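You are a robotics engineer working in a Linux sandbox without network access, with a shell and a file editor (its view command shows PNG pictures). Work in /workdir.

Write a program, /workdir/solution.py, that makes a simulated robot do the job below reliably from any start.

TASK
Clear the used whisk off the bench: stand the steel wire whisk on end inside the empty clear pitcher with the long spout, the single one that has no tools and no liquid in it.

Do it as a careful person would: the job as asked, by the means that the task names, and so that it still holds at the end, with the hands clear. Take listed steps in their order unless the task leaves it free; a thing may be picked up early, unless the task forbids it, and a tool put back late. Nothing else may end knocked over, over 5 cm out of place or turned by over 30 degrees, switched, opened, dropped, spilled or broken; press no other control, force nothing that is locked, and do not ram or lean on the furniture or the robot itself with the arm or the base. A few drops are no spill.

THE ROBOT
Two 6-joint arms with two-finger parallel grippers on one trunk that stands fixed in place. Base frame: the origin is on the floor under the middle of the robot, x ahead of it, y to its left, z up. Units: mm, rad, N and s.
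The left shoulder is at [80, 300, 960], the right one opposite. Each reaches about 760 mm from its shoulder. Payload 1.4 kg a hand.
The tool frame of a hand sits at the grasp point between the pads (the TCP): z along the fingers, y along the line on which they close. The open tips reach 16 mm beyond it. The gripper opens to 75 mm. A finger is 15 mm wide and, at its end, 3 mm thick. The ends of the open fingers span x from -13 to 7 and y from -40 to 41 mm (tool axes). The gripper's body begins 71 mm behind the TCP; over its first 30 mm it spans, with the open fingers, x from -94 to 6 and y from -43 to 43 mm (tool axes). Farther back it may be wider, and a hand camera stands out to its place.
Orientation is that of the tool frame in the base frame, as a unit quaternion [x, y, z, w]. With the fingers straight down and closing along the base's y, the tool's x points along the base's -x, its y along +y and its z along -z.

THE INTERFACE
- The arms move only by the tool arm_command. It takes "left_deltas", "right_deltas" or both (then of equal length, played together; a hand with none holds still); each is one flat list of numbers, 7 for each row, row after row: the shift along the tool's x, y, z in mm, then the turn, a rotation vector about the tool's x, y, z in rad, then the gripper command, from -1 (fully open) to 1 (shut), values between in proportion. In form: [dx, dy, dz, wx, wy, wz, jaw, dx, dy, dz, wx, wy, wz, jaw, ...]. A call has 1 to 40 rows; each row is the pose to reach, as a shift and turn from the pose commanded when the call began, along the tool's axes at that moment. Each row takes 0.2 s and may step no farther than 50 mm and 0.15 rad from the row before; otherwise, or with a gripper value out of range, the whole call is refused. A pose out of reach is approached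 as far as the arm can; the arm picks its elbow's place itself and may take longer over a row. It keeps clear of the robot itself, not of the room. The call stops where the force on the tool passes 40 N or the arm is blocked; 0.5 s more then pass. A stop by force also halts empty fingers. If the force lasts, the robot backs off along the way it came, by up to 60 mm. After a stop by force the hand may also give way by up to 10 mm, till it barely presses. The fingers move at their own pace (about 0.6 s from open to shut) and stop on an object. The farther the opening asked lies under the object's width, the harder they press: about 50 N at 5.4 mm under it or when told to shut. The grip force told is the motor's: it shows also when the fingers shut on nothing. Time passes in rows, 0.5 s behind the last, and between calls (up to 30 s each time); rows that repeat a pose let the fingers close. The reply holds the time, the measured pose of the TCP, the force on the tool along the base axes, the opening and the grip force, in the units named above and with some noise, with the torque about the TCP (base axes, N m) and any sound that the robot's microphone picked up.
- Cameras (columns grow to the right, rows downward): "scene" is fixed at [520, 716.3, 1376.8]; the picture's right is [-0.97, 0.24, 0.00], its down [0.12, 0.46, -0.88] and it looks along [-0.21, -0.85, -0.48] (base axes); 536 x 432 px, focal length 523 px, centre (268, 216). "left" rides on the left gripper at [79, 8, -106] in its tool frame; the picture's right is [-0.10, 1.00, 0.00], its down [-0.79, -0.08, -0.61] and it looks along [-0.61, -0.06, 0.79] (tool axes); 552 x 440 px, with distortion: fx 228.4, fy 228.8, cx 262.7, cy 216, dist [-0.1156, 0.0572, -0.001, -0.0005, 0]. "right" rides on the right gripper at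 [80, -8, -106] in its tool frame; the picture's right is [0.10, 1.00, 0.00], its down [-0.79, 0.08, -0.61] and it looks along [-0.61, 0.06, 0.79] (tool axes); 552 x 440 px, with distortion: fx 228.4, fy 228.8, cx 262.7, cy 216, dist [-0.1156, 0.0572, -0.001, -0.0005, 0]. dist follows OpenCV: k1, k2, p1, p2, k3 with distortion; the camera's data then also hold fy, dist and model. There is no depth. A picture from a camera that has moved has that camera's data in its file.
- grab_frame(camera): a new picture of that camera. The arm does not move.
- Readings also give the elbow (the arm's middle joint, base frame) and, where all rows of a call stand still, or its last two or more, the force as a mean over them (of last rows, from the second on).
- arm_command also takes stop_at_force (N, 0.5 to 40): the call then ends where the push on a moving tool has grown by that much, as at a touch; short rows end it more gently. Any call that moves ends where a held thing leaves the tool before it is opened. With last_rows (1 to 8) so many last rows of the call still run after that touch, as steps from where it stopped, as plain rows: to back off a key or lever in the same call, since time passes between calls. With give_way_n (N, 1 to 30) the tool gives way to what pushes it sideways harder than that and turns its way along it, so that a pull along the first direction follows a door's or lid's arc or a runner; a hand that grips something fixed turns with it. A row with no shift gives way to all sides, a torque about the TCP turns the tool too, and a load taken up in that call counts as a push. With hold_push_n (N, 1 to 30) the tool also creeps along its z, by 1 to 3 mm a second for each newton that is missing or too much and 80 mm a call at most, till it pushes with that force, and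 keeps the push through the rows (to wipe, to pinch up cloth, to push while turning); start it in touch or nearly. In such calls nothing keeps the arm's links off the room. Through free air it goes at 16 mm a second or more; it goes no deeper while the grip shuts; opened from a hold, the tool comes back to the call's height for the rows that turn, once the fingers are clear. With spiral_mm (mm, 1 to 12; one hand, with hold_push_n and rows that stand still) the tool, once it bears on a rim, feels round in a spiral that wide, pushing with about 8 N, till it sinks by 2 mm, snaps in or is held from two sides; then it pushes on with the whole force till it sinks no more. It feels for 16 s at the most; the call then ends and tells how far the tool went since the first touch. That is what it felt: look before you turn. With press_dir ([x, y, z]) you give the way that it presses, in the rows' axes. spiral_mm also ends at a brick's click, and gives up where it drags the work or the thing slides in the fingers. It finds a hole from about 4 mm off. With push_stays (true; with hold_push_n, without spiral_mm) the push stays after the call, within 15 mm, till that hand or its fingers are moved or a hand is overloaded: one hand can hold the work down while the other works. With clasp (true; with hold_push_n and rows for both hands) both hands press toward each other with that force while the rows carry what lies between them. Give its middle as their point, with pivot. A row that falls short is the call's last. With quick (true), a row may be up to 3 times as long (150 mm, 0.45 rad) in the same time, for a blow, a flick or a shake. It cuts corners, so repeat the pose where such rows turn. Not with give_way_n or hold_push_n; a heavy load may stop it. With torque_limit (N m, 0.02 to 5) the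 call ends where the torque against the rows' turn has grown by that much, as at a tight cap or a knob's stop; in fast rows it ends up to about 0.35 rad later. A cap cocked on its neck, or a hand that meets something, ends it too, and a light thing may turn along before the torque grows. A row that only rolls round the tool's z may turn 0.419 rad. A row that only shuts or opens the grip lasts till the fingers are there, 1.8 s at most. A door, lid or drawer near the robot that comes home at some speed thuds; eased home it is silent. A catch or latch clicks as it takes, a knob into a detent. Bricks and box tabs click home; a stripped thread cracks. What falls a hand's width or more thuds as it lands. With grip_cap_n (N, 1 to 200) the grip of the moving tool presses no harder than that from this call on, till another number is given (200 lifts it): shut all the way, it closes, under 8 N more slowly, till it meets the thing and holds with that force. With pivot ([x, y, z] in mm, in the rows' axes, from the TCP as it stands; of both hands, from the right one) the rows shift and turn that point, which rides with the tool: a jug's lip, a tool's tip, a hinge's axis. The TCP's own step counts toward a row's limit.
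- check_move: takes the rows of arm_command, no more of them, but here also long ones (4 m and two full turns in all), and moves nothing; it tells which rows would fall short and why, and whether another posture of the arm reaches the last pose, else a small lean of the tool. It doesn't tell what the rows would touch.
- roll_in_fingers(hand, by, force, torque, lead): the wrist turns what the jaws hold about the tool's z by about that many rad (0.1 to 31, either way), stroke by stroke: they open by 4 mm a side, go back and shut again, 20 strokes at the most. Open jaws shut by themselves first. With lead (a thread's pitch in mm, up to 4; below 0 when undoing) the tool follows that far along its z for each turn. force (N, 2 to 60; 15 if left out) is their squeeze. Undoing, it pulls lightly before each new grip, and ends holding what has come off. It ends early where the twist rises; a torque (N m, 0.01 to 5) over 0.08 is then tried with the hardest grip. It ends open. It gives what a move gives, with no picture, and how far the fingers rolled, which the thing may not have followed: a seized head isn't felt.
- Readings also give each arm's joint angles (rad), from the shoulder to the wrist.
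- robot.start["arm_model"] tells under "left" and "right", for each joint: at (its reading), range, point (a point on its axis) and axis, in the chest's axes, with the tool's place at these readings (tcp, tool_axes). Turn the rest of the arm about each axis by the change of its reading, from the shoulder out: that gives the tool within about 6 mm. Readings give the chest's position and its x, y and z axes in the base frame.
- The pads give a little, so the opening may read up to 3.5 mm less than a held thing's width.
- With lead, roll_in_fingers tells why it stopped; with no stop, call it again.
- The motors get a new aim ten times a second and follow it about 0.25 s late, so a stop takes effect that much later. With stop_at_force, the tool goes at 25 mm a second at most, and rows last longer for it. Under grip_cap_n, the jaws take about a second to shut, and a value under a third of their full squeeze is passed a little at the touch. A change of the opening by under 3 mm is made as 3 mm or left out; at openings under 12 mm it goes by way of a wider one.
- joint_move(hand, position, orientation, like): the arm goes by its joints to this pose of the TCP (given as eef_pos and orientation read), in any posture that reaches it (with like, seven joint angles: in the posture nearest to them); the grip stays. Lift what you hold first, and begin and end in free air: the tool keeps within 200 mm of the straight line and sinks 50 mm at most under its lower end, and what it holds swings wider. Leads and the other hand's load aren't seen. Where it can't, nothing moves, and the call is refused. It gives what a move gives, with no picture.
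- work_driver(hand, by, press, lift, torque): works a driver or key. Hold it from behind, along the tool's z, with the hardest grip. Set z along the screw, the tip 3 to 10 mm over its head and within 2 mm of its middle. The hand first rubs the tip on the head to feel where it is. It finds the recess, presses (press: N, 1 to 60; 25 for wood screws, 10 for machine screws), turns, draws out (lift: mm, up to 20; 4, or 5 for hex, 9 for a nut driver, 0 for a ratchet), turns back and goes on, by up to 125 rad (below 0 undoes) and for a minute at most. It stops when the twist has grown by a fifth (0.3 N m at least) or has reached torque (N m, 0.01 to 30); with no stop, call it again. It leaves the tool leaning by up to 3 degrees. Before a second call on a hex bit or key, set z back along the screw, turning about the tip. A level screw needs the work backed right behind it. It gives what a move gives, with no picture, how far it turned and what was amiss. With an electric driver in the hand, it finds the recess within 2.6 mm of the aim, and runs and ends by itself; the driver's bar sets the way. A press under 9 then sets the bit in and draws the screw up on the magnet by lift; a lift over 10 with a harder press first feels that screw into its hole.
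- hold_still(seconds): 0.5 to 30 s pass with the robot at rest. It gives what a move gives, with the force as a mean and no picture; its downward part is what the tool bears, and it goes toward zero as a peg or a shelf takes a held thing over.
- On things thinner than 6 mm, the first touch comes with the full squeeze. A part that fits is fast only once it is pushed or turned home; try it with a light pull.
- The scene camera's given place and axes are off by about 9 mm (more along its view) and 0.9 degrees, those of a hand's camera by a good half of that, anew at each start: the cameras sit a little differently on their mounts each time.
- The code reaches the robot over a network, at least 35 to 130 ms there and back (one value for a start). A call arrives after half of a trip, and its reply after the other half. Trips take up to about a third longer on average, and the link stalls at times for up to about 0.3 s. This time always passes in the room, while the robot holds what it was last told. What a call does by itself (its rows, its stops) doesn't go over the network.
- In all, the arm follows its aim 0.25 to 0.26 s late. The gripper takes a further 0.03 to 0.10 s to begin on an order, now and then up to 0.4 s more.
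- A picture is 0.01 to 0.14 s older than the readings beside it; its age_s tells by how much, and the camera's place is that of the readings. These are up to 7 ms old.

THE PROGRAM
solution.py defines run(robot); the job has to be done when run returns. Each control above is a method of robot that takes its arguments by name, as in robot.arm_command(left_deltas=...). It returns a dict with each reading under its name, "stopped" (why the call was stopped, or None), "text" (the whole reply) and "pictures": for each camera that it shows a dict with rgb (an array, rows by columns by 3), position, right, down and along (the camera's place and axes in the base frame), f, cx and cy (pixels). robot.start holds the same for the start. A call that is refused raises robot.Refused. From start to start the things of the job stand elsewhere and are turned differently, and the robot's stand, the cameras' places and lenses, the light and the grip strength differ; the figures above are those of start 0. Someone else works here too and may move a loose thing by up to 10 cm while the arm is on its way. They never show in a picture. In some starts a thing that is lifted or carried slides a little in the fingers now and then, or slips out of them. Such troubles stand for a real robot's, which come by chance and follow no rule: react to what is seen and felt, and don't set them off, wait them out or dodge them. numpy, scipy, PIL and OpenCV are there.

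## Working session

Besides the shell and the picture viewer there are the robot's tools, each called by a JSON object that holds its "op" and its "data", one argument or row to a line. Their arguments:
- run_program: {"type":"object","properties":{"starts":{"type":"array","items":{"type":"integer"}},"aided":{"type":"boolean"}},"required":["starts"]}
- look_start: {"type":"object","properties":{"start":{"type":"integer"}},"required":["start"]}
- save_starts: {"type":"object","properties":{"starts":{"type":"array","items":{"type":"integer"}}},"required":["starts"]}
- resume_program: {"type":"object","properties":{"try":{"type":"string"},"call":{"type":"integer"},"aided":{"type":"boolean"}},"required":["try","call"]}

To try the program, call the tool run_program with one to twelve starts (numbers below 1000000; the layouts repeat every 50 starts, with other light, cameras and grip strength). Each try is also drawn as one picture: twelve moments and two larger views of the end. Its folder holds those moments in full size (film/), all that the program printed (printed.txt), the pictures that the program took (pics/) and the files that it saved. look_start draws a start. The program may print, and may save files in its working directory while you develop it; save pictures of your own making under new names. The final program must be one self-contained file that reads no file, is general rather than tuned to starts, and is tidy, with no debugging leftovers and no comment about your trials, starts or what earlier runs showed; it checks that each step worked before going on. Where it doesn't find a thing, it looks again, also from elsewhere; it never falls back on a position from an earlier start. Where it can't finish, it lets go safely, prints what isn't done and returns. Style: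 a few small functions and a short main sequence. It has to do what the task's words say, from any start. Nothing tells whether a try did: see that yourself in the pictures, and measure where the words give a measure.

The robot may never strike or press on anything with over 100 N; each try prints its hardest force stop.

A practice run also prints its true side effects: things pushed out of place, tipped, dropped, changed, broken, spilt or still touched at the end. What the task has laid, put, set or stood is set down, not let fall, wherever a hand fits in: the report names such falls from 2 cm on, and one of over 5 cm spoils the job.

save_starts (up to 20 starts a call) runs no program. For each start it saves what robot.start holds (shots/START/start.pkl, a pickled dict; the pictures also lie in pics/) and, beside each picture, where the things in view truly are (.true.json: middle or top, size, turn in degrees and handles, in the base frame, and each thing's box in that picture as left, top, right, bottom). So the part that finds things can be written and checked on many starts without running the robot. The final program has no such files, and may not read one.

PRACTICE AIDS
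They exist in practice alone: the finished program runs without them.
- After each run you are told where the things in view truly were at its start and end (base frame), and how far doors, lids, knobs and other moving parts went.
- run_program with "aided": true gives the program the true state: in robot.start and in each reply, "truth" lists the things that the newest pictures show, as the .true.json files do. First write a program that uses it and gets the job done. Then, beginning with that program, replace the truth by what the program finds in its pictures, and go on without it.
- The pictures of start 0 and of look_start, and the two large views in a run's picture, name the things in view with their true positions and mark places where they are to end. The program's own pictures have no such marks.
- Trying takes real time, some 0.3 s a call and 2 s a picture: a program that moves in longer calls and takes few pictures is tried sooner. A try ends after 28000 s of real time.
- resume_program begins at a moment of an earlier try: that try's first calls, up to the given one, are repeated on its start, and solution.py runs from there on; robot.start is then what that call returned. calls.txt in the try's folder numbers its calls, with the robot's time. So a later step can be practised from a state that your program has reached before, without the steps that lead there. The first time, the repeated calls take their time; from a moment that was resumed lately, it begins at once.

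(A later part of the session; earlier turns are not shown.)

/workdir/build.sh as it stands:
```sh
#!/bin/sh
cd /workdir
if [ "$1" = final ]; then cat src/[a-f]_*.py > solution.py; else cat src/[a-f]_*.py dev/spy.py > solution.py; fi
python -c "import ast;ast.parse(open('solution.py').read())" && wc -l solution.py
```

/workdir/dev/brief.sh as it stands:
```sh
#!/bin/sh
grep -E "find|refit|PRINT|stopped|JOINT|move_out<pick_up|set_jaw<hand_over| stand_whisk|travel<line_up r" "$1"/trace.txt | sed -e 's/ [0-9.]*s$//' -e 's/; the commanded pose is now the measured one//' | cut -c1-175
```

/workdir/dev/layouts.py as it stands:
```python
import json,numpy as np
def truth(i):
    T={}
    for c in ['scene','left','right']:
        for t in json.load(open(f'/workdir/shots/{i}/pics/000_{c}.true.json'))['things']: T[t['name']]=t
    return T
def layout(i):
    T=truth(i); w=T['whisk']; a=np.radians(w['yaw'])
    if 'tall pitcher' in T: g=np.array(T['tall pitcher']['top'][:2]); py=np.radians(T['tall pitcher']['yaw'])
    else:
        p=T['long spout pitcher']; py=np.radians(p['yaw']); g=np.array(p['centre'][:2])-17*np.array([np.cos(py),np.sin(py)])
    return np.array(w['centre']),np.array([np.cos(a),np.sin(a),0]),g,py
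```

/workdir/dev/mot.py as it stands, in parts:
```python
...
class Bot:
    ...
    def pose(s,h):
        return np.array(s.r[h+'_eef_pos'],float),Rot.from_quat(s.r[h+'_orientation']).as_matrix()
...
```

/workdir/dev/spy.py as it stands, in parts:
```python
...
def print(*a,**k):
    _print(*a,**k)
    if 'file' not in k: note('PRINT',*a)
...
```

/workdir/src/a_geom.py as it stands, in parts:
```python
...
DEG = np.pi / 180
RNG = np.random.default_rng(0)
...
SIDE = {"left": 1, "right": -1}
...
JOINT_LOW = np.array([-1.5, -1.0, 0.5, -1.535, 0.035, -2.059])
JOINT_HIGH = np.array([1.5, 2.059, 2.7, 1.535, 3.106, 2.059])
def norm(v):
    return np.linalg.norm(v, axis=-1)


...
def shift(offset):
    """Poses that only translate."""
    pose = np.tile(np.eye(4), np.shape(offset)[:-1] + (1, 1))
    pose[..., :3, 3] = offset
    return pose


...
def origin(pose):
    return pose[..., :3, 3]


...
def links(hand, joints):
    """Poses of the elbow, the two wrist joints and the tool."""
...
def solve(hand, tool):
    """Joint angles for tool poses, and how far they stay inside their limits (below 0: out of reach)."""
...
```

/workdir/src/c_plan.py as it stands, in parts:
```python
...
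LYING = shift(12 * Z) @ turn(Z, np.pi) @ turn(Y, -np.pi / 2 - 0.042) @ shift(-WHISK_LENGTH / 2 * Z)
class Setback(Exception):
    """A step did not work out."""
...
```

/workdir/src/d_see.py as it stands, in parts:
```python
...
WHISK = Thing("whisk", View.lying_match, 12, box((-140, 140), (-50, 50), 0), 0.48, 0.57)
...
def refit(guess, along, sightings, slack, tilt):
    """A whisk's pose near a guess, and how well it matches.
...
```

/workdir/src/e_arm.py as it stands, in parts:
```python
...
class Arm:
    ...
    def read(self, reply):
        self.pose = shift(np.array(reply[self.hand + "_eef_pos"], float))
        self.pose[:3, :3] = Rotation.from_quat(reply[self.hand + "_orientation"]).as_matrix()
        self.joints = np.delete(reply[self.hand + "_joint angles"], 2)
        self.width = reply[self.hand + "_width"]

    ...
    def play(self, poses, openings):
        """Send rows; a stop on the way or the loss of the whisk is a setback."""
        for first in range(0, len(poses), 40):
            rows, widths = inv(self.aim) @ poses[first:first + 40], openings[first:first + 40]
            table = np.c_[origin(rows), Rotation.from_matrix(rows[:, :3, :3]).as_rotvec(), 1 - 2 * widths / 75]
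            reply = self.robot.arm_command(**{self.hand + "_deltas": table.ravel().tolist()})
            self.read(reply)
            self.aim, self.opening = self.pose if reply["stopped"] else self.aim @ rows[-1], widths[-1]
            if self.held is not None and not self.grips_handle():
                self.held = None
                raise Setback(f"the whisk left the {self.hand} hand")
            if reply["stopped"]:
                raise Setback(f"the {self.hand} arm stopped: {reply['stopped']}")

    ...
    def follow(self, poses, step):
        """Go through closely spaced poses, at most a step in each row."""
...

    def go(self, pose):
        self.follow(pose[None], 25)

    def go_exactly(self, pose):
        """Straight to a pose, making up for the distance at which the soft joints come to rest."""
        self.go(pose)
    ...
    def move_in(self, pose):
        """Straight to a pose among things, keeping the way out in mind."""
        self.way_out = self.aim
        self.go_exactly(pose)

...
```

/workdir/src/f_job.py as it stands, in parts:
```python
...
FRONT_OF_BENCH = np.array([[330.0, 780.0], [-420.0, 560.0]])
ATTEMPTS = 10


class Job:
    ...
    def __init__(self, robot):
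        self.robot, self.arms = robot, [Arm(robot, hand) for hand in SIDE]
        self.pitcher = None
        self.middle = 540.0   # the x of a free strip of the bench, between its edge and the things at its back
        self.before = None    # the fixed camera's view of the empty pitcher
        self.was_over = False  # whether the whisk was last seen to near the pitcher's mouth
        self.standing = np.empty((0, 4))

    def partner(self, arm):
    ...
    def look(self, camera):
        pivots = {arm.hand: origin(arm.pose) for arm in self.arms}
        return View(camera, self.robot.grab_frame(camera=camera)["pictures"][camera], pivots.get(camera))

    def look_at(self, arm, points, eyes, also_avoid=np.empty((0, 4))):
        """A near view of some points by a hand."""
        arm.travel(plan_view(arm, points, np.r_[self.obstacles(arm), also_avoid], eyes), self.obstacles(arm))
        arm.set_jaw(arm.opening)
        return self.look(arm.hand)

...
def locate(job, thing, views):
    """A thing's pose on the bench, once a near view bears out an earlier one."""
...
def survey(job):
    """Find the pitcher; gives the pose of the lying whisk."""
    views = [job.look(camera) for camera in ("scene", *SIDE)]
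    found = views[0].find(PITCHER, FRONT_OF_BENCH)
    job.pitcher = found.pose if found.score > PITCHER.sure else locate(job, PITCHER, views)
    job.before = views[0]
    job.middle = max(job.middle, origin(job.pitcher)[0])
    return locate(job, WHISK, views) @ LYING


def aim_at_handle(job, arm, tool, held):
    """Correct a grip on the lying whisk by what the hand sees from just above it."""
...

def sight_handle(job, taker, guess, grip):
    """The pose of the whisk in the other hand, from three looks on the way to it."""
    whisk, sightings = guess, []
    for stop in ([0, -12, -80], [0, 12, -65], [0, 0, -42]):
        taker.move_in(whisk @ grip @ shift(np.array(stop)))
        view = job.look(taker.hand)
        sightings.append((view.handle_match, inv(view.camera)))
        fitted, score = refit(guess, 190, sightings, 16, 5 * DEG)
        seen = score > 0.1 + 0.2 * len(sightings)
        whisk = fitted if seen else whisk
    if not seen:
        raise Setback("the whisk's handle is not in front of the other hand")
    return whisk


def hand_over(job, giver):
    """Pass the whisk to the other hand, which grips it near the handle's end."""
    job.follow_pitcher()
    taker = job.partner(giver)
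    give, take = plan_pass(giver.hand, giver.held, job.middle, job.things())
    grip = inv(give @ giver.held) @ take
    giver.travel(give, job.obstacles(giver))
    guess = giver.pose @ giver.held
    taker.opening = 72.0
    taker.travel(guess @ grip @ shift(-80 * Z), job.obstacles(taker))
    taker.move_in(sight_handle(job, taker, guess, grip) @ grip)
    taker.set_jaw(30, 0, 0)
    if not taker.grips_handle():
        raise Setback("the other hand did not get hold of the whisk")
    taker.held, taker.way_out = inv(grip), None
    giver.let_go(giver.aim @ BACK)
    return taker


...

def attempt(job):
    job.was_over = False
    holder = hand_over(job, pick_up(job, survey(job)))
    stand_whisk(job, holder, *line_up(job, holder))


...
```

```bash
cd /workdir && mkdir -p old/v12 && cp src/* old/v12/ && python - <<'EOF'
import re
def sub(f,a,b):
    s=open(f).read(); assert s.count(a)==1,(f,a,s.count(a)); open(f,'w').write(s.replace(a,b))
sub('src/e_arm.py','''            self.aim, self.opening = self.pose if reply["stopped"] else self.aim @ rows[-1], widths[-1]
''','''            fell_short = reply["stopped"] or "out of reach" in reply["text"]
            self.aim, self.opening = self.pose if fell_short else self.aim @ rows[-1], widths[-1]
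''')
sub('src/e_arm.py','''    def go(self, pose):
        self.follow(pose[None], 25)
''','''    def go(self, pose):
        """Straight to a pose, or as near it as the joints' limits allow."""
        joints = np.clip(solve(self.hand, pose[None])[0], JOINT_LOW, JOINT_HIGH)
        self.follow(links(self.hand, joints)[-1], 25)
''')
s=open('src/f_job.py').read()
a=s.index('def sight_handle');b=s.index('def hand_over')
s=s[:a]+'''def sight_handle(job, taker, guess, grip):
    """The pose of the whisk in the other hand that is best borne out by looks on the way to it."""
    whisk, fits = guess, []
    for stop in ([0, -10, -80], [0, 10, -65], [0, 0, -45], [10, -8, -55], [-10, 8, -50]):
        taker.move_in(whisk @ grip @ shift(np.array(stop)))
        view = job.look(taker.hand)
        fits.append(refit(guess, 190, [(view.handle_match, inv(view.camera))], 16, 5 * DEG))
        poses, scores = map(np.array, zip(*fits))
        grips = origin(poses @ grip)
        support = np.exp(-(norm(grips[:, None] - grips) / 14) ** 2) @ scores
        whisk = poses[support.argmax()] if support.max() > 0.3 else guess
        if len(fits) > 2 and support.max() > 0.75:
            return whisk
    raise Setback("the whisk's handle is not in front of the other hand")


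'''+s[b:]
open('src/f_job.py','w').write(s)
sub('src/f_job.py','''        self.was_over = False  # whether the whisk was last seen to near the pitcher's mouth
        self.standing = np.empty((0, 4))
''','''        self.delivered = False  # whether the whisk may be in the pitcher
        self.standing = NOTHING  # the part of it that then stands out
''')
sub('src/f_job.py','''    job.before = views[0]
    job.middle = max(job.middle, origin(job.pitcher)[0])
    return locate(job, WHISK, views) @ LYING
''','''    job.middle = max(job.middle, origin(job.pitcher)[0])
    whisk = locate(job, WHISK, views)
    job.before, job.delivered, job.standing = views[0], False, NOTHING
    return whisk @ LYING
''')
sub('src/f_job.py','ATTEMPTS = 10\n','NOTHING = np.empty((0, 4))\nATTEMPTS = 10\n')
sub('src/f_job.py','also_avoid=np.empty((0, 4))','also_avoid=NOTHING')
sub('src/f_job.py','''def attempt(job):
    job.was_over = False
''','''def attempt(job):
''')
s=open('src/f_job.py').read().replace('was_over','delivered');open('src/f_job.py','w').write(s)
EOF
cat > dev/t_ik.py <<'EOF'
exec(open('/workdir/dev/lib.py').read())
for h in SIDE:
    q=RNG.uniform(JOINT_LOW,JOINT_HIGH,(20000,6));T=links(h,q)[-1];q2,s=solve(h,T);T2=links(h,np.clip(q2,JOINT_LOW,JOINT_HIGH))[-1]
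    bad=norm(origin(T2)-origin(T))>0.01
    ok=(origin(T)[:,0]>200)&(origin(T)[:,2]>900)&(origin(T)[:,2]<1350)
    print(h,bad.mean(),(bad&ok).sum()/ok.sum());print(q[bad&ok][:5])
EOF
python dev/t_ik.py; ./build.sh
```

```text
left 0.103 0.0011463507833397019
[[ 1.206 -0.943  1.471  1.256  2.752 -1.31 ]
 [-1.26   1.856  2.543  1.521  0.762  0.917]
 [ 0.753 -0.854  1.541  1.476  2.229 -1.892]
 [-1.31  -0.779  1.205  1.429  0.195 -1.013]
 [-1.284 -0.829  1.399  1.381  0.53   0.739]]
right 0.1003 0.0009558401835213152
[[ 0.451 -0.994  1.831  1.402  1.939 -1.7  ]
 [ 0.744 -0.571  0.992  1.369  2.054 -0.233]
 [ 1.108 -0.925  1.561  1.213  2.87   0.072]
 [-0.937 -0.937  1.644  0.963  0.48   1.889]
 [ 1.059 -0.839  1.44   1.098  1.967 -0.867]]
1009 solution.py
```

{"op": "run_program", "data": {
  "starts": [37,38,39,40,41,42,43,44,45,46,47,48],
  "aided": true
}}

```text
start 37: the program ran to its end; ended at 106 s after 78 calls; force stops 0; side effects: none; picture: runs/013_start37/film.png
truly, at the start (base frame, mm): whisk middle [468.0, 14.0, 912.0], turned -97.0 degrees; tall pitcher top [610.0, -50.0, 904.0], turned 0.0 degrees; long spout pitcher middle [627.0, -50.0, 974.0], turned 0.0 degrees
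truly, at the end (base frame, mm): whisk middle [559.0, -53.0, 1017.0], turned -163.0 degrees; tall pitcher top [608.0, -50.0, 904.0], turned 0.0 degrees; long spout pitcher middle [625.0, -50.0, 974.0], turned 0.0 degrees
truly, parts that move: scoop release wire turns from 0 (shut) to 2 (open) degrees: -0 at the start, -0 to -0 on the way, -0 at the end
The whisk stands in the pitcher.

start 38: the program ran to its end; ended at 285 s after 187 calls; force stops 0; side effects: none; picture: runs/013_start38/film.png
truly, at the start (base frame, mm): whisk middle [591.0, 90.0, 912.0], turned 35.0 degrees; tall pitcher top [562.0, -270.0, 904.0], turned -149.0 degrees; batter jug middle [465.0, 620.0, 980.0], turned -70.0 degrees; long spout pitcher middle [547.0, -279.0, 974.0], turned -149.0 degrees; infrared thermometer middle [710.0, 390.0, 916.0], turned -78.0 degrees
truly, at the end (base frame, mm): whisk middle [536.0, -241.0, 1009.0], turned 144.0 degrees; tall pitcher top [562.0, -270.0, 904.0], turned -149.0 degrees; long spout pitcher middle [547.0, -279.0, 974.0], turned -149.0 degrees; batter jug middle [465.0, 620.0, 980.0], turned -70.0 degrees
truly, parts that move: blender button slides from 0 (shut) to 2 (open) mm: -0 at the start, -0 to -0 on the way, -0 at the end; thermometer button slides from 0 (shut) to 2 (open) mm: -0 at the start, -0 to -0 on the way, -0 at the end
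Setback: the left arm did not get to where it was sent
Setback: the left arm did not get to where it was sent
Setback: the left arm did not get to where it was sent
Setback: the left arm did not get to where it was sent
Setback: the left arm did not get to where it was sent
Setback: the left arm did not get to where it was sent
Setback: the left arm did not get to where it was sent
Setback: the left arm did not get to where it was sent
Setback: the whisk left the left hand
The whisk stands in the pitcher.

start 39: the program ran to its end; ended at 208 s after 149 calls; force stops 0; side effects: none; picture: runs/013_start39/film.png
truly, at the start (base frame, mm): whisk middle [427.0, 112.0, 911.0], turned -169.0 degrees; tall pitcher top [560.0, -50.0, 904.0], turned 0.0 degrees; colour cup middle [650.0, -560.0, 939.0], turned -90.0 degrees; long spout pitcher middle [577.0, -50.0, 974.0], turned 0.0 degrees
truly, at the end (base frame, mm): whisk middle [521.0, -68.0, 1013.0], turned -155.0 degrees; tall pitcher top [560.0, -50.0, 904.0], turned 0.0 degrees; long spout pitcher middle [577.0, -50.0, 974.0], turned 0.0 degrees
truly, parts that move: blender button slides from 0 (shut) to 2 (open) mm: -0 at the start, -0 to -0 on the way, -0 at the end
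Setback: the whisk left the left hand
Setback: the whisk left the left hand
Setback: the whisk left the left hand
The whisk stands in the pitcher.

start 40: the program ran to its end; ended at 114 s after 79 calls; force stops 0; side effects: none; picture: runs/013_start40/film.png
truly, at the start (base frame, mm): whisk middle [563.0, 437.0, 912.0], turned 77.0 degrees; tall pitcher top [610.0, -50.0, 904.0], turned 0.0 degrees; batter jug middle [515.0, 820.0, 980.0], turned -70.0 degrees; long spout pitcher middle [627.0, -50.0, 974.0], turned 0.0 degrees
truly, at the end (base frame, mm): whisk middle [566.0, -64.0, 1014.0], turned -163.0 degrees; tall pitcher top [610.0, -50.0, 904.0], turned 0.0 degrees; long spout pitcher middle [627.0, -50.0, 974.0], turned 0.0 degrees
truly, parts that move: thermometer button slides from 0 (shut) to 2 (open) mm: -0 at the start, -0 to -0 on the way, -0 at the end; blender button slides from 0 (shut) to 2 (open) mm: -0 at the start, -0 to -0 on the way, -0 at the end; scoop release wire turns from 0 (shut) to 2 (open) degrees: -0 at the start, -0 to -0 on the way, -0 at the end
The whisk stands in the pitcher.

start 41: the program ran to its end; ended at 114 s after 81 calls; force stops 0; side effects: none; picture: runs/013_start41/film.png
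truly, at the start (base frame, mm): whisk middle [436.0, 32.0, 912.0], turned -142.0 degrees; tall pitcher top [560.0, -250.0, 904.0], turned 0.0 degrees; batter jug middle [465.0, 620.0, 980.0], turned -70.0 degrees; long spout pitcher middle [577.0, -250.0, 974.0], turned 0.0 degrees; infrared thermometer middle [710.0, 390.0, 916.0], turned -78.0 degrees
truly, at the end (base frame, mm): whisk middle [514.0, -257.0, 1014.0], turned -175.0 degrees; tall pitcher top [560.0, -250.0, 904.0], turned 0.0 degrees; long spout pitcher middle [577.0, -250.0, 974.0], turned 0.0 degrees; batter jug middle [465.0, 620.0, 980.0], turned -70.0 degrees
The whisk stands in the pitcher.

start 42: the program ran to its end; ended at 355 s after 218 calls; force stops 2, the hardest at 40 N; side effects: none; picture: runs/013_start42/film.png
truly, at the start (base frame, mm): whisk middle [384.0, 198.0, 912.0], turned 107.0 degrees; tall pitcher top [524.0, -75.0, 904.0], turned -165.0 degrees; long spout pitcher middle [508.0, -79.0, 974.0], turned -165.0 degrees; colour cup middle [650.0, -560.0, 939.0], turned -90.0 degrees
truly, at the end (base frame, mm): whisk middle [532.0, -79.0, 1016.0], turned 36.0 degrees; tall pitcher top [485.0, -94.0, 904.0], turned -162.0 degrees; long spout pitcher middle [469.0, -99.0, 974.0], turned -162.0 degrees
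truly, parts that move: scoop release wire turns from 0 (shut) to 2 (open) degrees: -0 at the start, -0 to -0 on the way, -0 at the end; blender button slides from 0 (shut) to 2 (open) mm: -0 at the start, -0 to -0 on the way, -0 at the end
Setback: the right arm did not get to where it was sent
Setback: the left arm did not get to where it was sent
Setback: the left arm did not get to where it was sent
Setback: the left arm did not get to where it was sent
Setback: the left arm stopped: stopped in row 2 (left hand): the force on the tool passed its limit at 40 N (the readings are from after the stop); the commanded pose is now the measured one
Setback: the left arm did not get to where it was sent
Setback: the left arm stopped: stopped in row 3 (left hand): the force on the tool passed its limit at 40 N (the readings are from after the stop); the commanded pose is now the measured one
Setback: the left arm did not get to where it was sent
The whisk stands in the pitcher.

start 43: the program ran to its end; ended at 105 s after 76 calls; force stops 0; side effects: none; picture: runs/013_start43/film.png
truly, at the start (base frame, mm): whisk middle [406.0, 158.0, 912.0], turned -141.0 degrees; tall pitcher top [560.0, -50.0, 904.0], turned 0.0 degrees; colour cup middle [650.0, -560.0, 939.0], turned -90.0 degrees
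truly, at the end (base frame, mm): whisk middle [515.0, -54.0, 1014.0], turned -172.0 degrees; tall pitcher top [560.0, -50.0, 904.0], turned 0.0 degrees; long spout pitcher middle [577.0, -50.0, 974.0], turned 0.0 degrees
truly, parts that move: scoop release wire turns from 0 (shut) to 2 (open) degrees: -0 at the start, -0 to -0 on the way, -0 at the end
The whisk stands in the pitcher.

start 44: the program ran to its end; ended at 198 s after 133 calls; force stops 0; side effects: none; picture: runs/013_start44/film.png
truly, at the start (base frame, mm): whisk middle [618.0, 151.0, 912.0], turned -67.0 degrees; tall pitcher top [593.0, -190.0, 904.0], turned -161.0 degrees; long spout pitcher middle [577.0, -196.0, 974.0], turned -161.0 degrees
truly, at the end (base frame, mm): whisk middle [583.0, -143.0, 1015.0], turned 113.0 degrees; tall pitcher top [593.0, -190.0, 904.0], turned -160.0 degrees; long spout pitcher middle [577.0, -196.0, 974.0], turned -160.0 degrees
Setback: the left arm stopped: stopped in row 3 (left hand): the arm was blocked (hand on something outside); the commanded pose is now the measured one
Setback: the left arm did not get to where it was sent
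The whisk stands in the pitcher.

start 45: the program ran to its end; ended at 104 s after 79 calls; force stops 0; side effects: none; picture: runs/013_start45/film.png
truly, at the start (base frame, mm): whisk middle [537.0, 282.0, 912.0], turned -78.0 degrees; tall pitcher top [520.0, -92.0, 904.0], turned 6.0 degrees; colour cup middle [650.0, -510.0, 939.0], turned -90.0 degrees
truly, at the end (base frame, mm): whisk middle [478.0, -112.0, 1014.0], turned -167.0 degrees; tall pitcher top [519.0, -92.0, 904.0], turned 6.0 degrees; long spout pitcher middle [536.0, -90.0, 974.0], turned 6.0 degrees
truly, parts that move: blender button slides from 0 (shut) to 2 (open) mm: -0 at the start, -0 to -0 on the way, -0 at the end; scoop release wire turns from 0 (shut) to 2 (open) degrees: -0 at the start, -0 to -0 on the way, -0 at the end
The whisk stands in the pitcher.

start 46: the program ran to its end; ended at 452 s after 260 calls; force stops 0; side effects: none; picture: runs/013_start46/film.png
truly, at the start (base frame, mm): whisk middle [525.0, 80.0, 912.0], turned -95.0 degrees; tall pitcher top [689.0, -139.0, 904.0], turned 40.0 degrees; long spout pitcher middle [702.0, -128.0, 974.0], turned 40.0 degrees
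truly, at the end (base frame, mm): whisk middle [659.0, -170.0, 1012.0], turned -153.0 degrees; tall pitcher top [689.0, -139.0, 904.0], turned 40.0 degrees
truly, parts that move: scoop release wire turns from 0 (shut) to 2 (open) degrees: -0 at the start, -0 to -0 on the way, -0 at the end
Setback: the whisk left the left hand
Setback: the fingers did not shut on the whisk's handle
Setback: the fingers did not shut on the whisk's handle
Setback: the left arm did not get to where it was sent
Setback: the fingers did not shut on the whisk's handle
Setback: the fingers did not shut on the whisk's handle
Setback: the fingers did not shut on the whisk's handle
The whisk stands in the pitcher.

start 47: the program ran to its end; ended at 173 s after 127 calls; force stops 0; side effects: none; picture: runs/013_start47/film.png
truly, at the start (base frame, mm): whisk middle [382.0, 339.0, 912.0], turned 86.0 degrees; tall pitcher top [560.0, 0.0, 904.0], turned 0.0 degrees; long spout pitcher middle [577.0, 0.0, 974.0], turned 0.0 degrees; colour cup middle [650.0, -510.0, 939.0], turned -90.0 degrees
truly, at the end (base frame, mm): whisk middle [511.0, -2.0, 1016.0], turned -173.0 degrees; tall pitcher top [560.0, 0.0, 904.0], turned 0.0 degrees; long spout pitcher middle [577.0, 0.0, 974.0], turned 0.0 degrees
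truly, parts that move: scoop release wire turns from 0 (shut) to 2 (open) degrees: -0 at the start, -0 to -0 on the way, -0 at the end
Setback: the other hand did not get hold of the whisk
The whisk stands in the pitcher.

start 48: the program ran to its end; ended at 212 s after 146 calls; force stops 0; side effects: tall pitcher was pushed out of place; picture: runs/013_start48/film.png
truly, at the start (base frame, mm): whisk middle [473.0, 202.0, 912.0], turned 176.0 degrees; tall pitcher top [533.0, -161.0, 904.0], turned 166.0 degrees; long spout pitcher middle [517.0, -157.0, 974.0], turned 166.0 degrees; colour cup middle [650.0, -560.0, 939.0], turned -90.0 degrees
truly, at the end (base frame, mm): whisk middle [490.0, -170.0, 1004.0], turned -2.0 degrees; tall pitcher top [459.0, -173.0, 904.0], turned 163.0 degrees; long spout pitcher middle [443.0, -168.0, 974.0], turned 163.0 degrees
truly, parts that move: blender button slides from 0 (shut) to 2 (open) mm: -0 at the start, -0 to -0 on the way, -0 at the end; scoop release wire turns from 0 (shut) to 2 (open) degrees: -0 at the start, -0 to -0 on the way, -0 at the end
Setback: the right arm did not get to where it was sent
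The whisk stands in the pitcher.
```

```bash
cd /workdir; grep -B12 -m1 "PRINT" runs/013_start38/trace.txt | cut -c1-190; echo; grep -B16 -m1 "PRINT" runs/013_start48/trace.txt | cut -c1-210; echo;  grep -B12 -m1 "PRINT" runs/013_start42/trace.txt | cut -c1-210; for d in runs/013_*; do echo $d $(grep -c "out of reach" $d/texts.txt); done
```

```text
look #3 left look_near<locate<survey [ 391.  187. 1157.]
  find #3 left whisk 0.82 err [-13.  13.] 1 0.6s
  search plan_pick 3.26 [-0.66 -0.17  0.85]
  search plan_insert 0.05 [ 3.15 -0.45  0.1 ]
  search plan_pick 10928.16 [-0.17  0.    0.81]
  search plan_insert 12918.80 [ 3.56 -1.64  0.  ]
  search plan_pick 3.26 [-0.66 -0.17  0.38]
19.8 travel<pick_up l [571. 100. 982.] F [-10.   5.  -3.] w 60.1  ([591.0, 90.0, 912.0], 35.0)  [ 562. -270.]
look #4 left aim_at_handle<pick_up [ 460.   36. 1021.]
  refit aim_at_handle handle_match [4] 0.42 [0.48] shift [14. 20. 10.] tilt [4. 1.]
21.4 go_exactly<aim_at_handle<pick_up l [570. 100. 950.] F [-9.  4.  8.] w 60.1  ([591.0, 90.0, 912.0], 35.0)  [ 562. -270.]
22.7 go_exactly<aim_at_handle<pick_up l [564. 103. 935.] F [-2. -0. 16.] w 60.3  ([591.0, 90.0, 912.0], 35.0)  [ 562. -270.]
PRINT Setback: the left arm did not get to where it was sent

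look #10 left line_up [ 240.  -74. 1196.]
look #11 scene line_up [ 252.   88. 1897.]
74.3 go_exactly<line_up r [ 493. -181. 1282.] F [-7. -2. -9.] w 12.6  ([504.0, -170.0, 1193.0], -161.0) [ 5. -9. -4.] [ 533. -161.]
75.1 go_exactly<line_up r [ 500. -180. 1293.] F [ -6.  -1. -10.] w 12.6  ([513.0, -169.0, 1205.0], -161.0) [ 5. -9. -4.] [ 533. -161.]
75.9 go_exactly<line_up r [ 502. -180. 1283.] F [5. 3. 5.] w 12.6  ([514.0, -169.0, 1194.0], -161.0) [ 5. -9. -4.] [ 533. -161.]
look #12 left sight_head<line_up [ 240.  -74. 1196.]
  find #12 left pitcher 0.79 err [-8. -5.] 0 0.5s
look #13 scene sight_head<line_up [ 252.   88. 1897.]
  find #13 scene pitcher 0.69 err [10. 13.] -1 0.4s
  refit sight_head head_match [12] 0.84 [0.86] shift [-3. 13. -3.] tilt [-1. 10.]
  search plan_insert 0.68 [ 2.58 -0.72  0.3 ]
78.5 go_exactly<line_up r [ 488. -175. 1282.] F [-1.  0. -5.] w 12.6  ([500.0, -173.0, 1193.0], -170.0) [  5. -12.  -4.] [ 533. -161.]
79.3 go_exactly<line_up r [ 481. -175. 1292.] F [-3. -2. -7.] w 12.6  ([494.0, -172.0, 1204.0], -169.0) [  5. -12.  -3.] [ 533. -161.]
80.1 go_exactly<line_up r [ 485. -174. 1287.] F [2. 0. 4.] w 12.6  ([497.0, -171.0, 1198.0], -169.0) [  5. -12.  -3.] [ 533. -161.]
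82.9 go_exactly<move_in<stand_whisk r [ 568. -197. 1097.] F [-4. -2.  6.] w 12.6  ([526.0, -190.0, 1016.0], -27.0) [ 6. -6. -4.] [ 520. -166.]
84.2 go_exactly<move_in<stand_whisk r [ 574. -200. 1089.] F [-0. -2. 14.] w 12.6  ([531.0, -192.0, 1014.0], -26.0) [ 7. -4.  1.] [ 520. -166.]
PRINT Setback: the right arm did not get to where it was sent

look #16 scene line_up [ 154.    7. 1889.]
89.2 go_exactly<line_up r [ 483.  -91. 1284.] F [ -7.  -2. -12.] w 13.6  ([489.0, -86.0, 1190.0], -149.0) [ 4.  3. -8.] [524. -75.]
90.0 go_exactly<line_up r [ 486.  -90. 1289.] F [-6. -2. -8.] w 13.6  ([492.0, -85.0, 1195.0], -149.0) [ 4.  3. -7.] [524. -75.]
look #17 left sight_head<line_up [ 198. -100. 1172.]
  find #17 left pitcher 0.42 err [26. -8.] -9 0.5s
look #18 scene sight_head<line_up [ 154.    7. 1889.]
  find #18 scene pitcher 0.57 err [11. -2.] 0 0.5s
  refit sight_head head_match [17] 0.88 [0.88] shift [ 9.  1. -4.] tilt [-0. -1.]
  search plan_insert 0.38 [ 2.66 -0.92  0.2 ]
92.4 go_exactly<line_up r [ 490.  -94. 1289.] F [6. 2. 9.] w 13.6  ([497.0, -87.0, 1194.0], -146.0) [-4. -0. -5.] [524. -75.]
93.1 go_exactly<line_up r [ 489.  -96. 1294.] F [-4. -2. -7.] w 13.6  ([496.0, -90.0, 1200.0], -147.0) [-5.  1. -4.] [524. -75.]
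95.9 go_exactly<move_in<stand_whisk r [ 576.  -90. 1089.] F [ 5.  1. 11.] w 13.6  ([530.0, -95.0, 1009.0], 1.0) [-2.  9. -0.] [503. -84.]
PRINT Setback: the right arm did not get to where it was sent
runs/013_start37 0
runs/013_start38 0
runs/013_start39 0
runs/013_start40 0
runs/013_start41 0
runs/013_start42 3
runs/013_start43 0
runs/013_start44 1
runs/013_start45 0
runs/013_start46 0
runs/013_start47 0
runs/013_start48 0
```

```bash
cd /workdir && for s in 46 47; do echo == $s; dev/brief.sh runs/013_start$s; done
```

```text
== 46
  find #0 scene pitcher 0.91 err [15.  3.] 0
  find #0 scene whisk 0.82 err [-10.  -6.] 2
  find #1 left whisk 0.80 err [ 11. -22.] 1
  find #2 right whisk 0.77 err [13.  1.] 0
  find #3 left whisk 0.78 err [-11.  -3.] -10
  refit aim_at_handle near_match [4] 0.65 [0.71] shift [ 8.  1. -6.] tilt [ 9. -4.]
38.0 move_out<pick_up l [507.  68. 980.] F [ 1. -2. -2.] w 0.0 stopped in row 4 (left hand): the held thing left the tool ([511.0, 77.0, 912.0], -98.0) [-60.  -2.  29.] [ 689.
PRINT Setback: the whisk left the left hand
  find #5 scene pitcher 0.91 err [15.  2.] 1
  find #5 scene whisk 0.79 err [-9. -7.] 1
  find #6 left whisk 0.75 err [  9. -15.] 0
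  find #7 right whisk 0.76 err [13.  4.] -1
  find #8 left whisk 0.72 err [ -6. -23.] 1
  refit aim_at_handle near_match [9] 0.68 [0.75] shift [  4. -14.  -1.] tilt [6. 7.]
PRINT Setback: the fingers did not shut on the whisk's handle
  find #10 scene pitcher 0.90 err [14.  4.] 0
  find #10 scene whisk 0.79 err [-9. -6.] 1
  find #11 left whisk 0.72 err [ 10. -17.] 0
  find #12 right whisk 0.77 err [12.  4.] -1
  find #13 left whisk 0.70 err [  3. -21.] -2
  refit aim_at_handle near_match [14] 0.65 [0.72] shift [ 10. -12.  -9.] tilt [7. 5.]
PRINT Setback: the fingers did not shut on the whisk's handle
  find #15 scene pitcher 0.90 err [15.  3.] 1
  find #15 scene whisk 0.79 err [-10.  -6.] 1
  find #16 left whisk 0.78 err [  8. -18.] 0
  find #17 right whisk 0.76 err [13.  5.] -1
  find #18 left whisk 0.71 err [ -8. -23.] -1
  refit aim_at_handle near_match [19] 0.63 [0.68] shift [  2. -17.   2.] tilt [4. 5.]
  refit aim_at_handle near_match [20] 0.56 [0.6] shift [ 12. -20.   3.] tilt [3. 1.]
PRINT Setback: the left arm did not get to where it was sent
  find #21 scene pitcher 0.91 err [14.  3.] 0
  find #21 scene whisk 0.79 err [-9. -6.] 1
  find #22 left whisk 0.74 err [  8. -15.] 0
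  find #23 right whisk 0.75 err [12.  4.] 0
  find #24 left whisk 0.69 err [-19. -26.] -8
  refit aim_at_handle near_match [25] 0.68 [0.75] shift [  9. -20.   8.] tilt [ 7. -1.]
  refit aim_at_handle near_match [26] 0.68 [0.71] shift [10. -4.  2.] tilt [ 6. -0.]
PRINT Setback: the fingers did not shut on the whisk's handle
  find #27 scene pitcher 0.91 err [15.  3.] 1
  find #27 scene whisk 0.78 err [-10.  -5.] 1
  find #28 left whisk 0.69 err [  9. -19.] 1
  find #29 right whisk 0.75 err [11.  5.] 0
  find #30 left whisk 0.71 err [  4. -22.] -2
  refit aim_at_handle near_match [31] 0.57 [0.58] shift [ -2. -12.  -6.] tilt [1. 1.]
PRINT Setback: the fingers did not shut on the whisk's handle
  find #32 scene pitcher 0.91 err [15.  3.] 0
  find #32 scene whisk 0.79 err [-9. -6.] 1
  find #33 left whisk 0.83 err [  9. -18.] 1
  find #34 right whisk 0.72 err [11.  5.] -1
  find #35 left whisk 0.75 err [-12.   1.] -12
  refit aim_at_handle near_match [36] 0.66 [0.69] shift [8. 2. 4.] tilt [ 5. -5.]
PRINT Setback: the fingers did not shut on the whisk's handle
  find #37 scene pitcher 0.90 err [14.  4.] 0
  find #37 scene whisk 0.79 err [-10.  -5.] 1
  find #38 left whisk 0.82 err [  9. -18.] 0
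  find #39 right whisk 0.73 err [12.  4.] -1
  find #40 left whisk 0.74 err [-5. 16.] -7
  refit aim_at_handle near_match [41] 0.57 [0.59] shift [-9. 10.  2.] tilt [-3. -4.]
363.5 move_out<pick_up l [497.  52. 976.] F [ 5. -3. -0.] w 13.1  ([500.0, 82.0, 975.0], -97.0) [6. 4. 6.] [ 689. -139.]
  find #42 scene pitcher 0.91 err [15.  2.] 1
  refit sight_handle handle_match [43] 0.49 [0.51] shift [  0. -17.  -1.] tilt [-0.  2.]
  refit sight_handle handle_match [44] 0.40 [0.41] shift [16. -0.  4.] tilt [0. 1.]
  refit sight_handle handle_match [45] 0.43 [0.44] shift [18.  2.  5.] tilt [-1. -0.]
384.6 set_jaw<hand_over r [ 628.  109. 1026.] F [-6. -6.  1.] w 14.1  ([671.0, 173.0, 1006.0], -124.0)  [ 689. -139.]
  find #46 scene pitcher 0.94 err [15.  3.] 0
398.7 travel<line_up r [ 558. -168. 1280.] F [ 6. -0.  4.] w 14.1  ([576.0, -163.0, 1204.0], -165.0) [-1. -0.  9.] [ 689. -139.]
  find #49 left pitcher 0.35 err [ 11. -21.] 90
  find #50 scene pitcher 0.80 err [15.  2.] 0
  find #51 scene pitcher 0.79 err [14.  4.] 0
415.9 travel<line_up r [ 559. -167. 1280.] F [5. 1. 6.] w 14.1  ([577.0, -162.0, 1204.0], -164.0) [-2. -1.  9.] [ 689. -139.]
  find #54 left pitcher 0.51 err [ 36. -19.] 1
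  find #55 scene pitcher 0.81 err [15.  3.] 0
  refit sight_head head_match [54] 0.90 [0.93] shift [ 14. -13.   9.] tilt [-2. -3.]
look #56 left stand_whisk [ 316. -102. 1168.]
  find #56 left pitcher 0.42 err [ 32. -14.] 152
look #57 scene stand_whisk [ 317.   17. 1840.]
  find #57 scene pitcher 0.59 err [13.  6.] 1
440.9 stand_whisk r [ 666. -181. 1094.] F [-3. -0. -2.] w 14.1  ([678.0, -169.0, 1018.0], -141.0) [-16.  10.  -0.] [ 689. -139.]
  find #58 scene pitcher 0.75 err [14.  4.] 1
PRINT The whisk stands in the pitcher.
== 47
  find #0 scene pitcher 1.00 err [-12.   2.] 0
  find #0 scene whisk 0.64 err [-2.  7.] 0
  find #1 left whisk 0.69 err [ -0. -10.] -5
  find #2 right whisk 0.60 err [-64.  15.] 0
  find #3 left whisk 0.57 err [12. -2.] -1
  refit aim_at_handle near_match [4] 0.79 [0.83] shift [-10.   3. -18.] tilt [-1.  4.]
  refit aim_at_handle near_match [5] 0.83 [0.84] shift [-8.  1. -1.] tilt [-1.  0.]
33.1 move_out<pick_up l [391. 371. 981.] F [-1. -1. -3.] w 13.3  ([385.0, 340.0, 976.0], 86.0) [-0. -2.  6.] [560.   0.]
  find #6 scene pitcher 1.00 err [-12.   2.] 0
  refit sight_handle handle_match [7] 0.61 [0.62] shift [  3.   3. -12.] tilt [ 2. -4.]
  refit sight_handle handle_match [8] 0.61 [0.64] shift [  2.   5. -12.] tilt [ 1. -7.]
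  refit sight_handle handle_match [9] 0.66 [0.67] shift [  1.   6. -10.] tilt [ 3. -2.]
55.7 set_jaw<hand_over r [ 522.  216. 1079.] F [-3. -3. -0.] w 0.0  ([554.0, 261.0, 1042.0], -121.0)  [560.   0.]
PRINT Setback: the other hand did not get hold of the whisk
  find #10 scene pitcher 0.99 err [-12.   2.] 0
  find #10 scene whisk 0.62 err [ 3. -7.] 0
  find #11 left whisk 0.73 err [ 13. -22.] -9
  find #12 right whisk 0.63 err [34.  4.] -3
  find #13 left whisk 0.62 err [-10.   2.] -6
  refit aim_at_handle near_match [14] 0.67 [0.68] shift [-1. -3.  6.] tilt [-1. -1.]
106.5 move_out<pick_up l [512. 162. 980.] F [ 2. -0.  0.] w 13.3  ([537.0, 191.0, 973.0], -131.0) [-1.  3.  2.] [560.   0.]
  find #15 scene pitcher 1.00 err [-12.   2.] 0
  refit sight_handle handle_match [16] 0.69 [0.71] shift [-14.   6. -17.] tilt [-3.  1.]
  refit sight_handle handle_match [17] 0.69 [0.71] shift [-11.   6. -18.] tilt [-1. -3.]
  refit sight_handle handle_match [18] 0.62 [0.65] shift [-10.   1. -18.] tilt [-2. -3.]
124.1 set_jaw<hand_over r [ 524.  214. 1090.] F [-4. -4.  1.] w 13.8  ([556.0, 251.0, 1046.0], -142.0)  [560.   0.]
  find #19 scene pitcher 1.00 err [-12.   2.] 0
137.5 travel<line_up r [ 438.  -67. 1283.] F [ 0.  0. -3.] w 13.8  ([454.0, -49.0, 1222.0], -162.0) [ 12. -11.  22.] [560.   0.]
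  find #22 left pitcher 0.57 err [5. 0.] 1
  find #23 scene pitcher 0.86 err [-9.  3.] 0
  refit sight_head head_match [22] 0.73 [0.75] shift [17. -2. 17.] tilt [ 3. -1.]
look #24 left stand_whisk [ 260.   84. 1226.]
  find #24 left pitcher 0.53 err [12. -2.] 0
look #25 scene stand_whisk [ 567.   12. 1969.]
  find #25 scene pitcher 0.84 err [-10.   4.] -1
162.0 stand_whisk r [ 503.   -3. 1080.] F [-4. -3. -3.] w 13.8  ([522.0, 6.0, 1018.0], 174.0) [-6. -9.  5.] [560.   0.]
  find #26 scene pitcher 0.84 err [-10.   3.] 0
PRINT The whisk stands in the pitcher.
```

```bash
cd /workdir && for s in 44 39; do echo == $s; grep -B7 PRINT runs/013_start$s/trace.txt | cut -c1-190; done
```

```text
== 44
  refit aim_at_handle handle_match [4] 0.40 [0.4] shift [-3. -2.  9.] tilt [ 2. -0.]
22.6 go_exactly<aim_at_handle<pick_up l [616. 143. 982.] F [4. 0. 2.] w 59.9  ([618.0, 151.0, 912.0], -67.0)  [ 593. -190.]
23.5 go_exactly<aim_at_handle<pick_up l [616. 140. 971.] F [0. 2. 1.] w 59.9  ([618.0, 151.0, 912.0], -67.0)  [ 593. -190.]
24.3 go_exactly<aim_at_handle<pick_up l [616. 140. 977.] F [-11.   3.  -4.] w 59.9  ([618.0, 151.0, 912.0], -67.0)  [ 593. -190.]
25.5 go_exactly<move_in<pick_up l [622. 120. 923.] F [0. 0. 0.] w 59.9  ([618.0, 151.0, 912.0], -67.0)  [ 593. -190.]
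26.9 go_exactly<move_in<pick_up l [617. 121. 914.] F [ 1.  0. 11.] w 59.7  ([618.0, 151.0, 912.0], -67.0)  [ 593. -190.]
28.8 go_exactly<move_in<pick_up l [627. 119. 917.] F [ 9. -2.  2.] w 59.9 stopped in row 3 (left hand): the arm was blocked (hand on something outside); the commanded pose is now the measure
PRINT Setback: the left arm stopped: stopped in row 3 (left hand): the arm was blocked (hand on something outside); the commanded pose is now the measured one
--
  search plan_insert 2.33 [ 4.47 -1.04  0.46]
  search plan_pick 3.97 [-0.73  0.19  0.57]
48.0 travel<pick_up l [610. 153. 978.] F [-11.   1.  -4.] w 59.9  ([618.0, 151.0, 912.0], -67.0)  [ 593. -190.]
look #9 left aim_at_handle<pick_up [ 563.  273. 1011.]
  refit aim_at_handle handle_match [9] 0.41 [0.44] shift [-5.  2. 17.] tilt [2. 1.]
49.1 go_exactly<aim_at_handle<pick_up l [612. 137. 968.] F [-5.  1. -1.] w 59.9  ([618.0, 151.0, 912.0], -67.0)  [ 593. -190.]
50.5 go_exactly<aim_at_handle<pick_up l [593. 139. 929.] F [ 5. -0.  8.] w 59.9  ([618.0, 151.0, 912.0], -67.0)  [ 593. -190.]
PRINT Setback: the left arm did not get to where it was sent
--
189.9 set_jaw<let_go<stand_whisk r [ 620. -150. 1096.] F [-2. -1. -0.] w 54.8  ([599.0, -148.0, 1017.0], 86.0)  [ 593. -190.]
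191.1 move_out<let_go<stand_whisk r [ 560. -121. 1118.] F [ 0. -1. -1.] w 54.8  ([583.0, -143.0, 1015.0], 113.0)  [ 593. -190.]
193.9 travel<park<park l [ 292.  247. 1137.] F [-0. -1. -5.] w 55.4  ([583.0, -143.0, 1015.0], 113.0)  [ 593. -190.]
198.3 travel<park<park r [ 292. -250. 1136.] F [ 1. -1. -1.] w 54.8  ([583.0, -143.0, 1015.0], 113.0)  [ 593. -190.]
look #40 scene whisk_stands [ 269.  -85. 1822.]
  find #40 scene pitcher 0.60 err [9. 6.] -2 0.5s
  search whisk_stands -0.79 [-1.61  0.34  7.39 -4.86]
PRINT The whisk stands in the pitcher.
== 39
28.0 touch_down<pick_up l [422.  91. 929.] F [-4.  1. -0.] w 60.0  ([427.0, 112.0, 911.0], -169.0)  [560. -50.]
28.8 touch_down<pick_up l [422.  91. 924.] F [-1.  0.  2.] w 60.0  ([427.0, 112.0, 911.0], -169.0)  [560. -50.]
29.6 touch_down<pick_up l [422.  92. 919.] F [ 3. -2.  4.] w 60.0  ([427.0, 112.0, 911.0], -169.0)  [560. -50.]
30.5 touch_down<pick_up l [422.  91. 918.] F [ 5. -4.  7.] w 60.0  ([427.0, 112.0, 911.0], -169.0)  [560. -50.]
33.3 pick_up l [421.  92. 918.] F [ 3. -1.  5.] w 10.4  ([430.0, 102.0, 912.0], -165.0)  [560. -50.]
34.6 set_jaw<pick_up l [421.  92. 918.] F [-1.  0.  6.] w 10.4  ([430.0, 102.0, 912.0], -165.0)  [560. -50.]
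36.5 move_out<pick_up l [414.  91. 987.] F [-0.  0.  0.] w 0.0 stopped in row 4 (left hand): the held thing left the tool; the commanded pose is now the measured one ([417.0, 100.0, 911.0], 
PRINT Setback: the whisk left the left hand
--
63.3 touch_down<pick_up l [399.  76. 934.] F [-3.  2.  1.] w 59.8  ([417.0, 100.0, 911.0], -165.0)  [560. -50.]
64.1 touch_down<pick_up l [399.  76. 928.] F [ 1. -1.  2.] w 59.8  ([417.0, 100.0, 911.0], -165.0)  [560. -50.]
65.0 touch_down<pick_up l [399.  76. 923.] F [ 1. -1.  3.] w 59.8  ([417.0, 100.0, 911.0], -165.0)  [560. -50.]
65.8 touch_down<pick_up l [399.  76. 922.] F [ 2. -2.  8.] w 59.8  ([417.0, 100.0, 911.0], -165.0)  [560. -50.]
67.7 pick_up l [394.  87. 920.] F [ 2. -0.  9.] w 13.2  ([416.0, 102.0, 912.0], -166.0)  [560. -50.]
68.9 set_jaw<pick_up l [394.  87. 920.] F [ 2. -2.  9.] w 13.2  ([416.0, 102.0, 911.0], -166.0)  [560. -50.]
71.0 move_out<pick_up l [390.  80. 980.] F [-0. -0. -0.] w 0.0 stopped in row 4 (left hand): the held thing left the tool; the commanded pose is now the measured one ([406.0, 93.0, 911.0], -
PRINT Setback: the whisk left the left hand
--
94.2 touch_down<pick_up l [378.  70. 930.] F [ 0. -1.  2.] w 59.8  ([406.0, 93.0, 911.0], -170.0)  [560. -50.]
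95.0 touch_down<pick_up l [378.  70. 925.] F [ 2. -0.  2.] w 59.8  ([406.0, 93.0, 911.0], -170.0)  [560. -50.]
95.9 touch_down<pick_up l [378.  70. 919.] F [-1.  0.  2.] w 59.8  ([406.0, 93.0, 911.0], -170.0)  [560. -50.]
96.7 touch_down<pick_up l [378.  69. 918.] F [ 4. -3.  7.] w 59.6  ([406.0, 93.0, 911.0], -170.0)  [560. -50.]
99.3 pick_up l [381.  66. 917.] F [ 0. -1.  5.] w 13.6  ([410.0, 78.0, 911.0], -170.0)  [560. -50.]
100.5 set_jaw<pick_up l [381.  66. 917.] F [ 1. -1.  5.] w 13.6  ([410.0, 78.0, 911.0], -170.0)  [560. -50.]
102.0 move_out<pick_up l [373.  69. 988.] F [-7.  4. -4.] w 5.0  ([389.0, 78.0, 919.0], -171.0) [-63.   7.  23.] [560. -50.]
PRINT Setback: the whisk left the left hand
--
198.5 set_jaw<let_go<stand_whisk r [ 529.  -56. 1104.] F [ 0. -1. -0.] w 55.6  ([522.0, -67.0, 1013.0], -155.0)  [560. -50.]
200.0 move_out<let_go<stand_whisk r [ 468.  -81. 1140.] F [5. 3. 2.] w 55.6  ([521.0, -68.0, 1013.0], -155.0)  [560. -50.]
203.5 travel<park<park l [ 289.  248. 1139.] F [-4.  0. -6.] w 55.4  ([521.0, -68.0, 1013.0], -155.0)  [560. -50.]
207.3 travel<park<park r [ 288. -250. 1136.] F [-3.  2. -5.] w 55.6  ([521.0, -68.0, 1013.0], -155.0)  [560. -50.]
look #34 scene whisk_stands [ 474. -227. 1908.]
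  find #34 scene pitcher 0.91 err [-3. -3.] 1 0.5s
  search whisk_stands -0.75 [-2.67  0.38 -0.3  -2.58]
PRINT The whisk stands in the pitcher.
```

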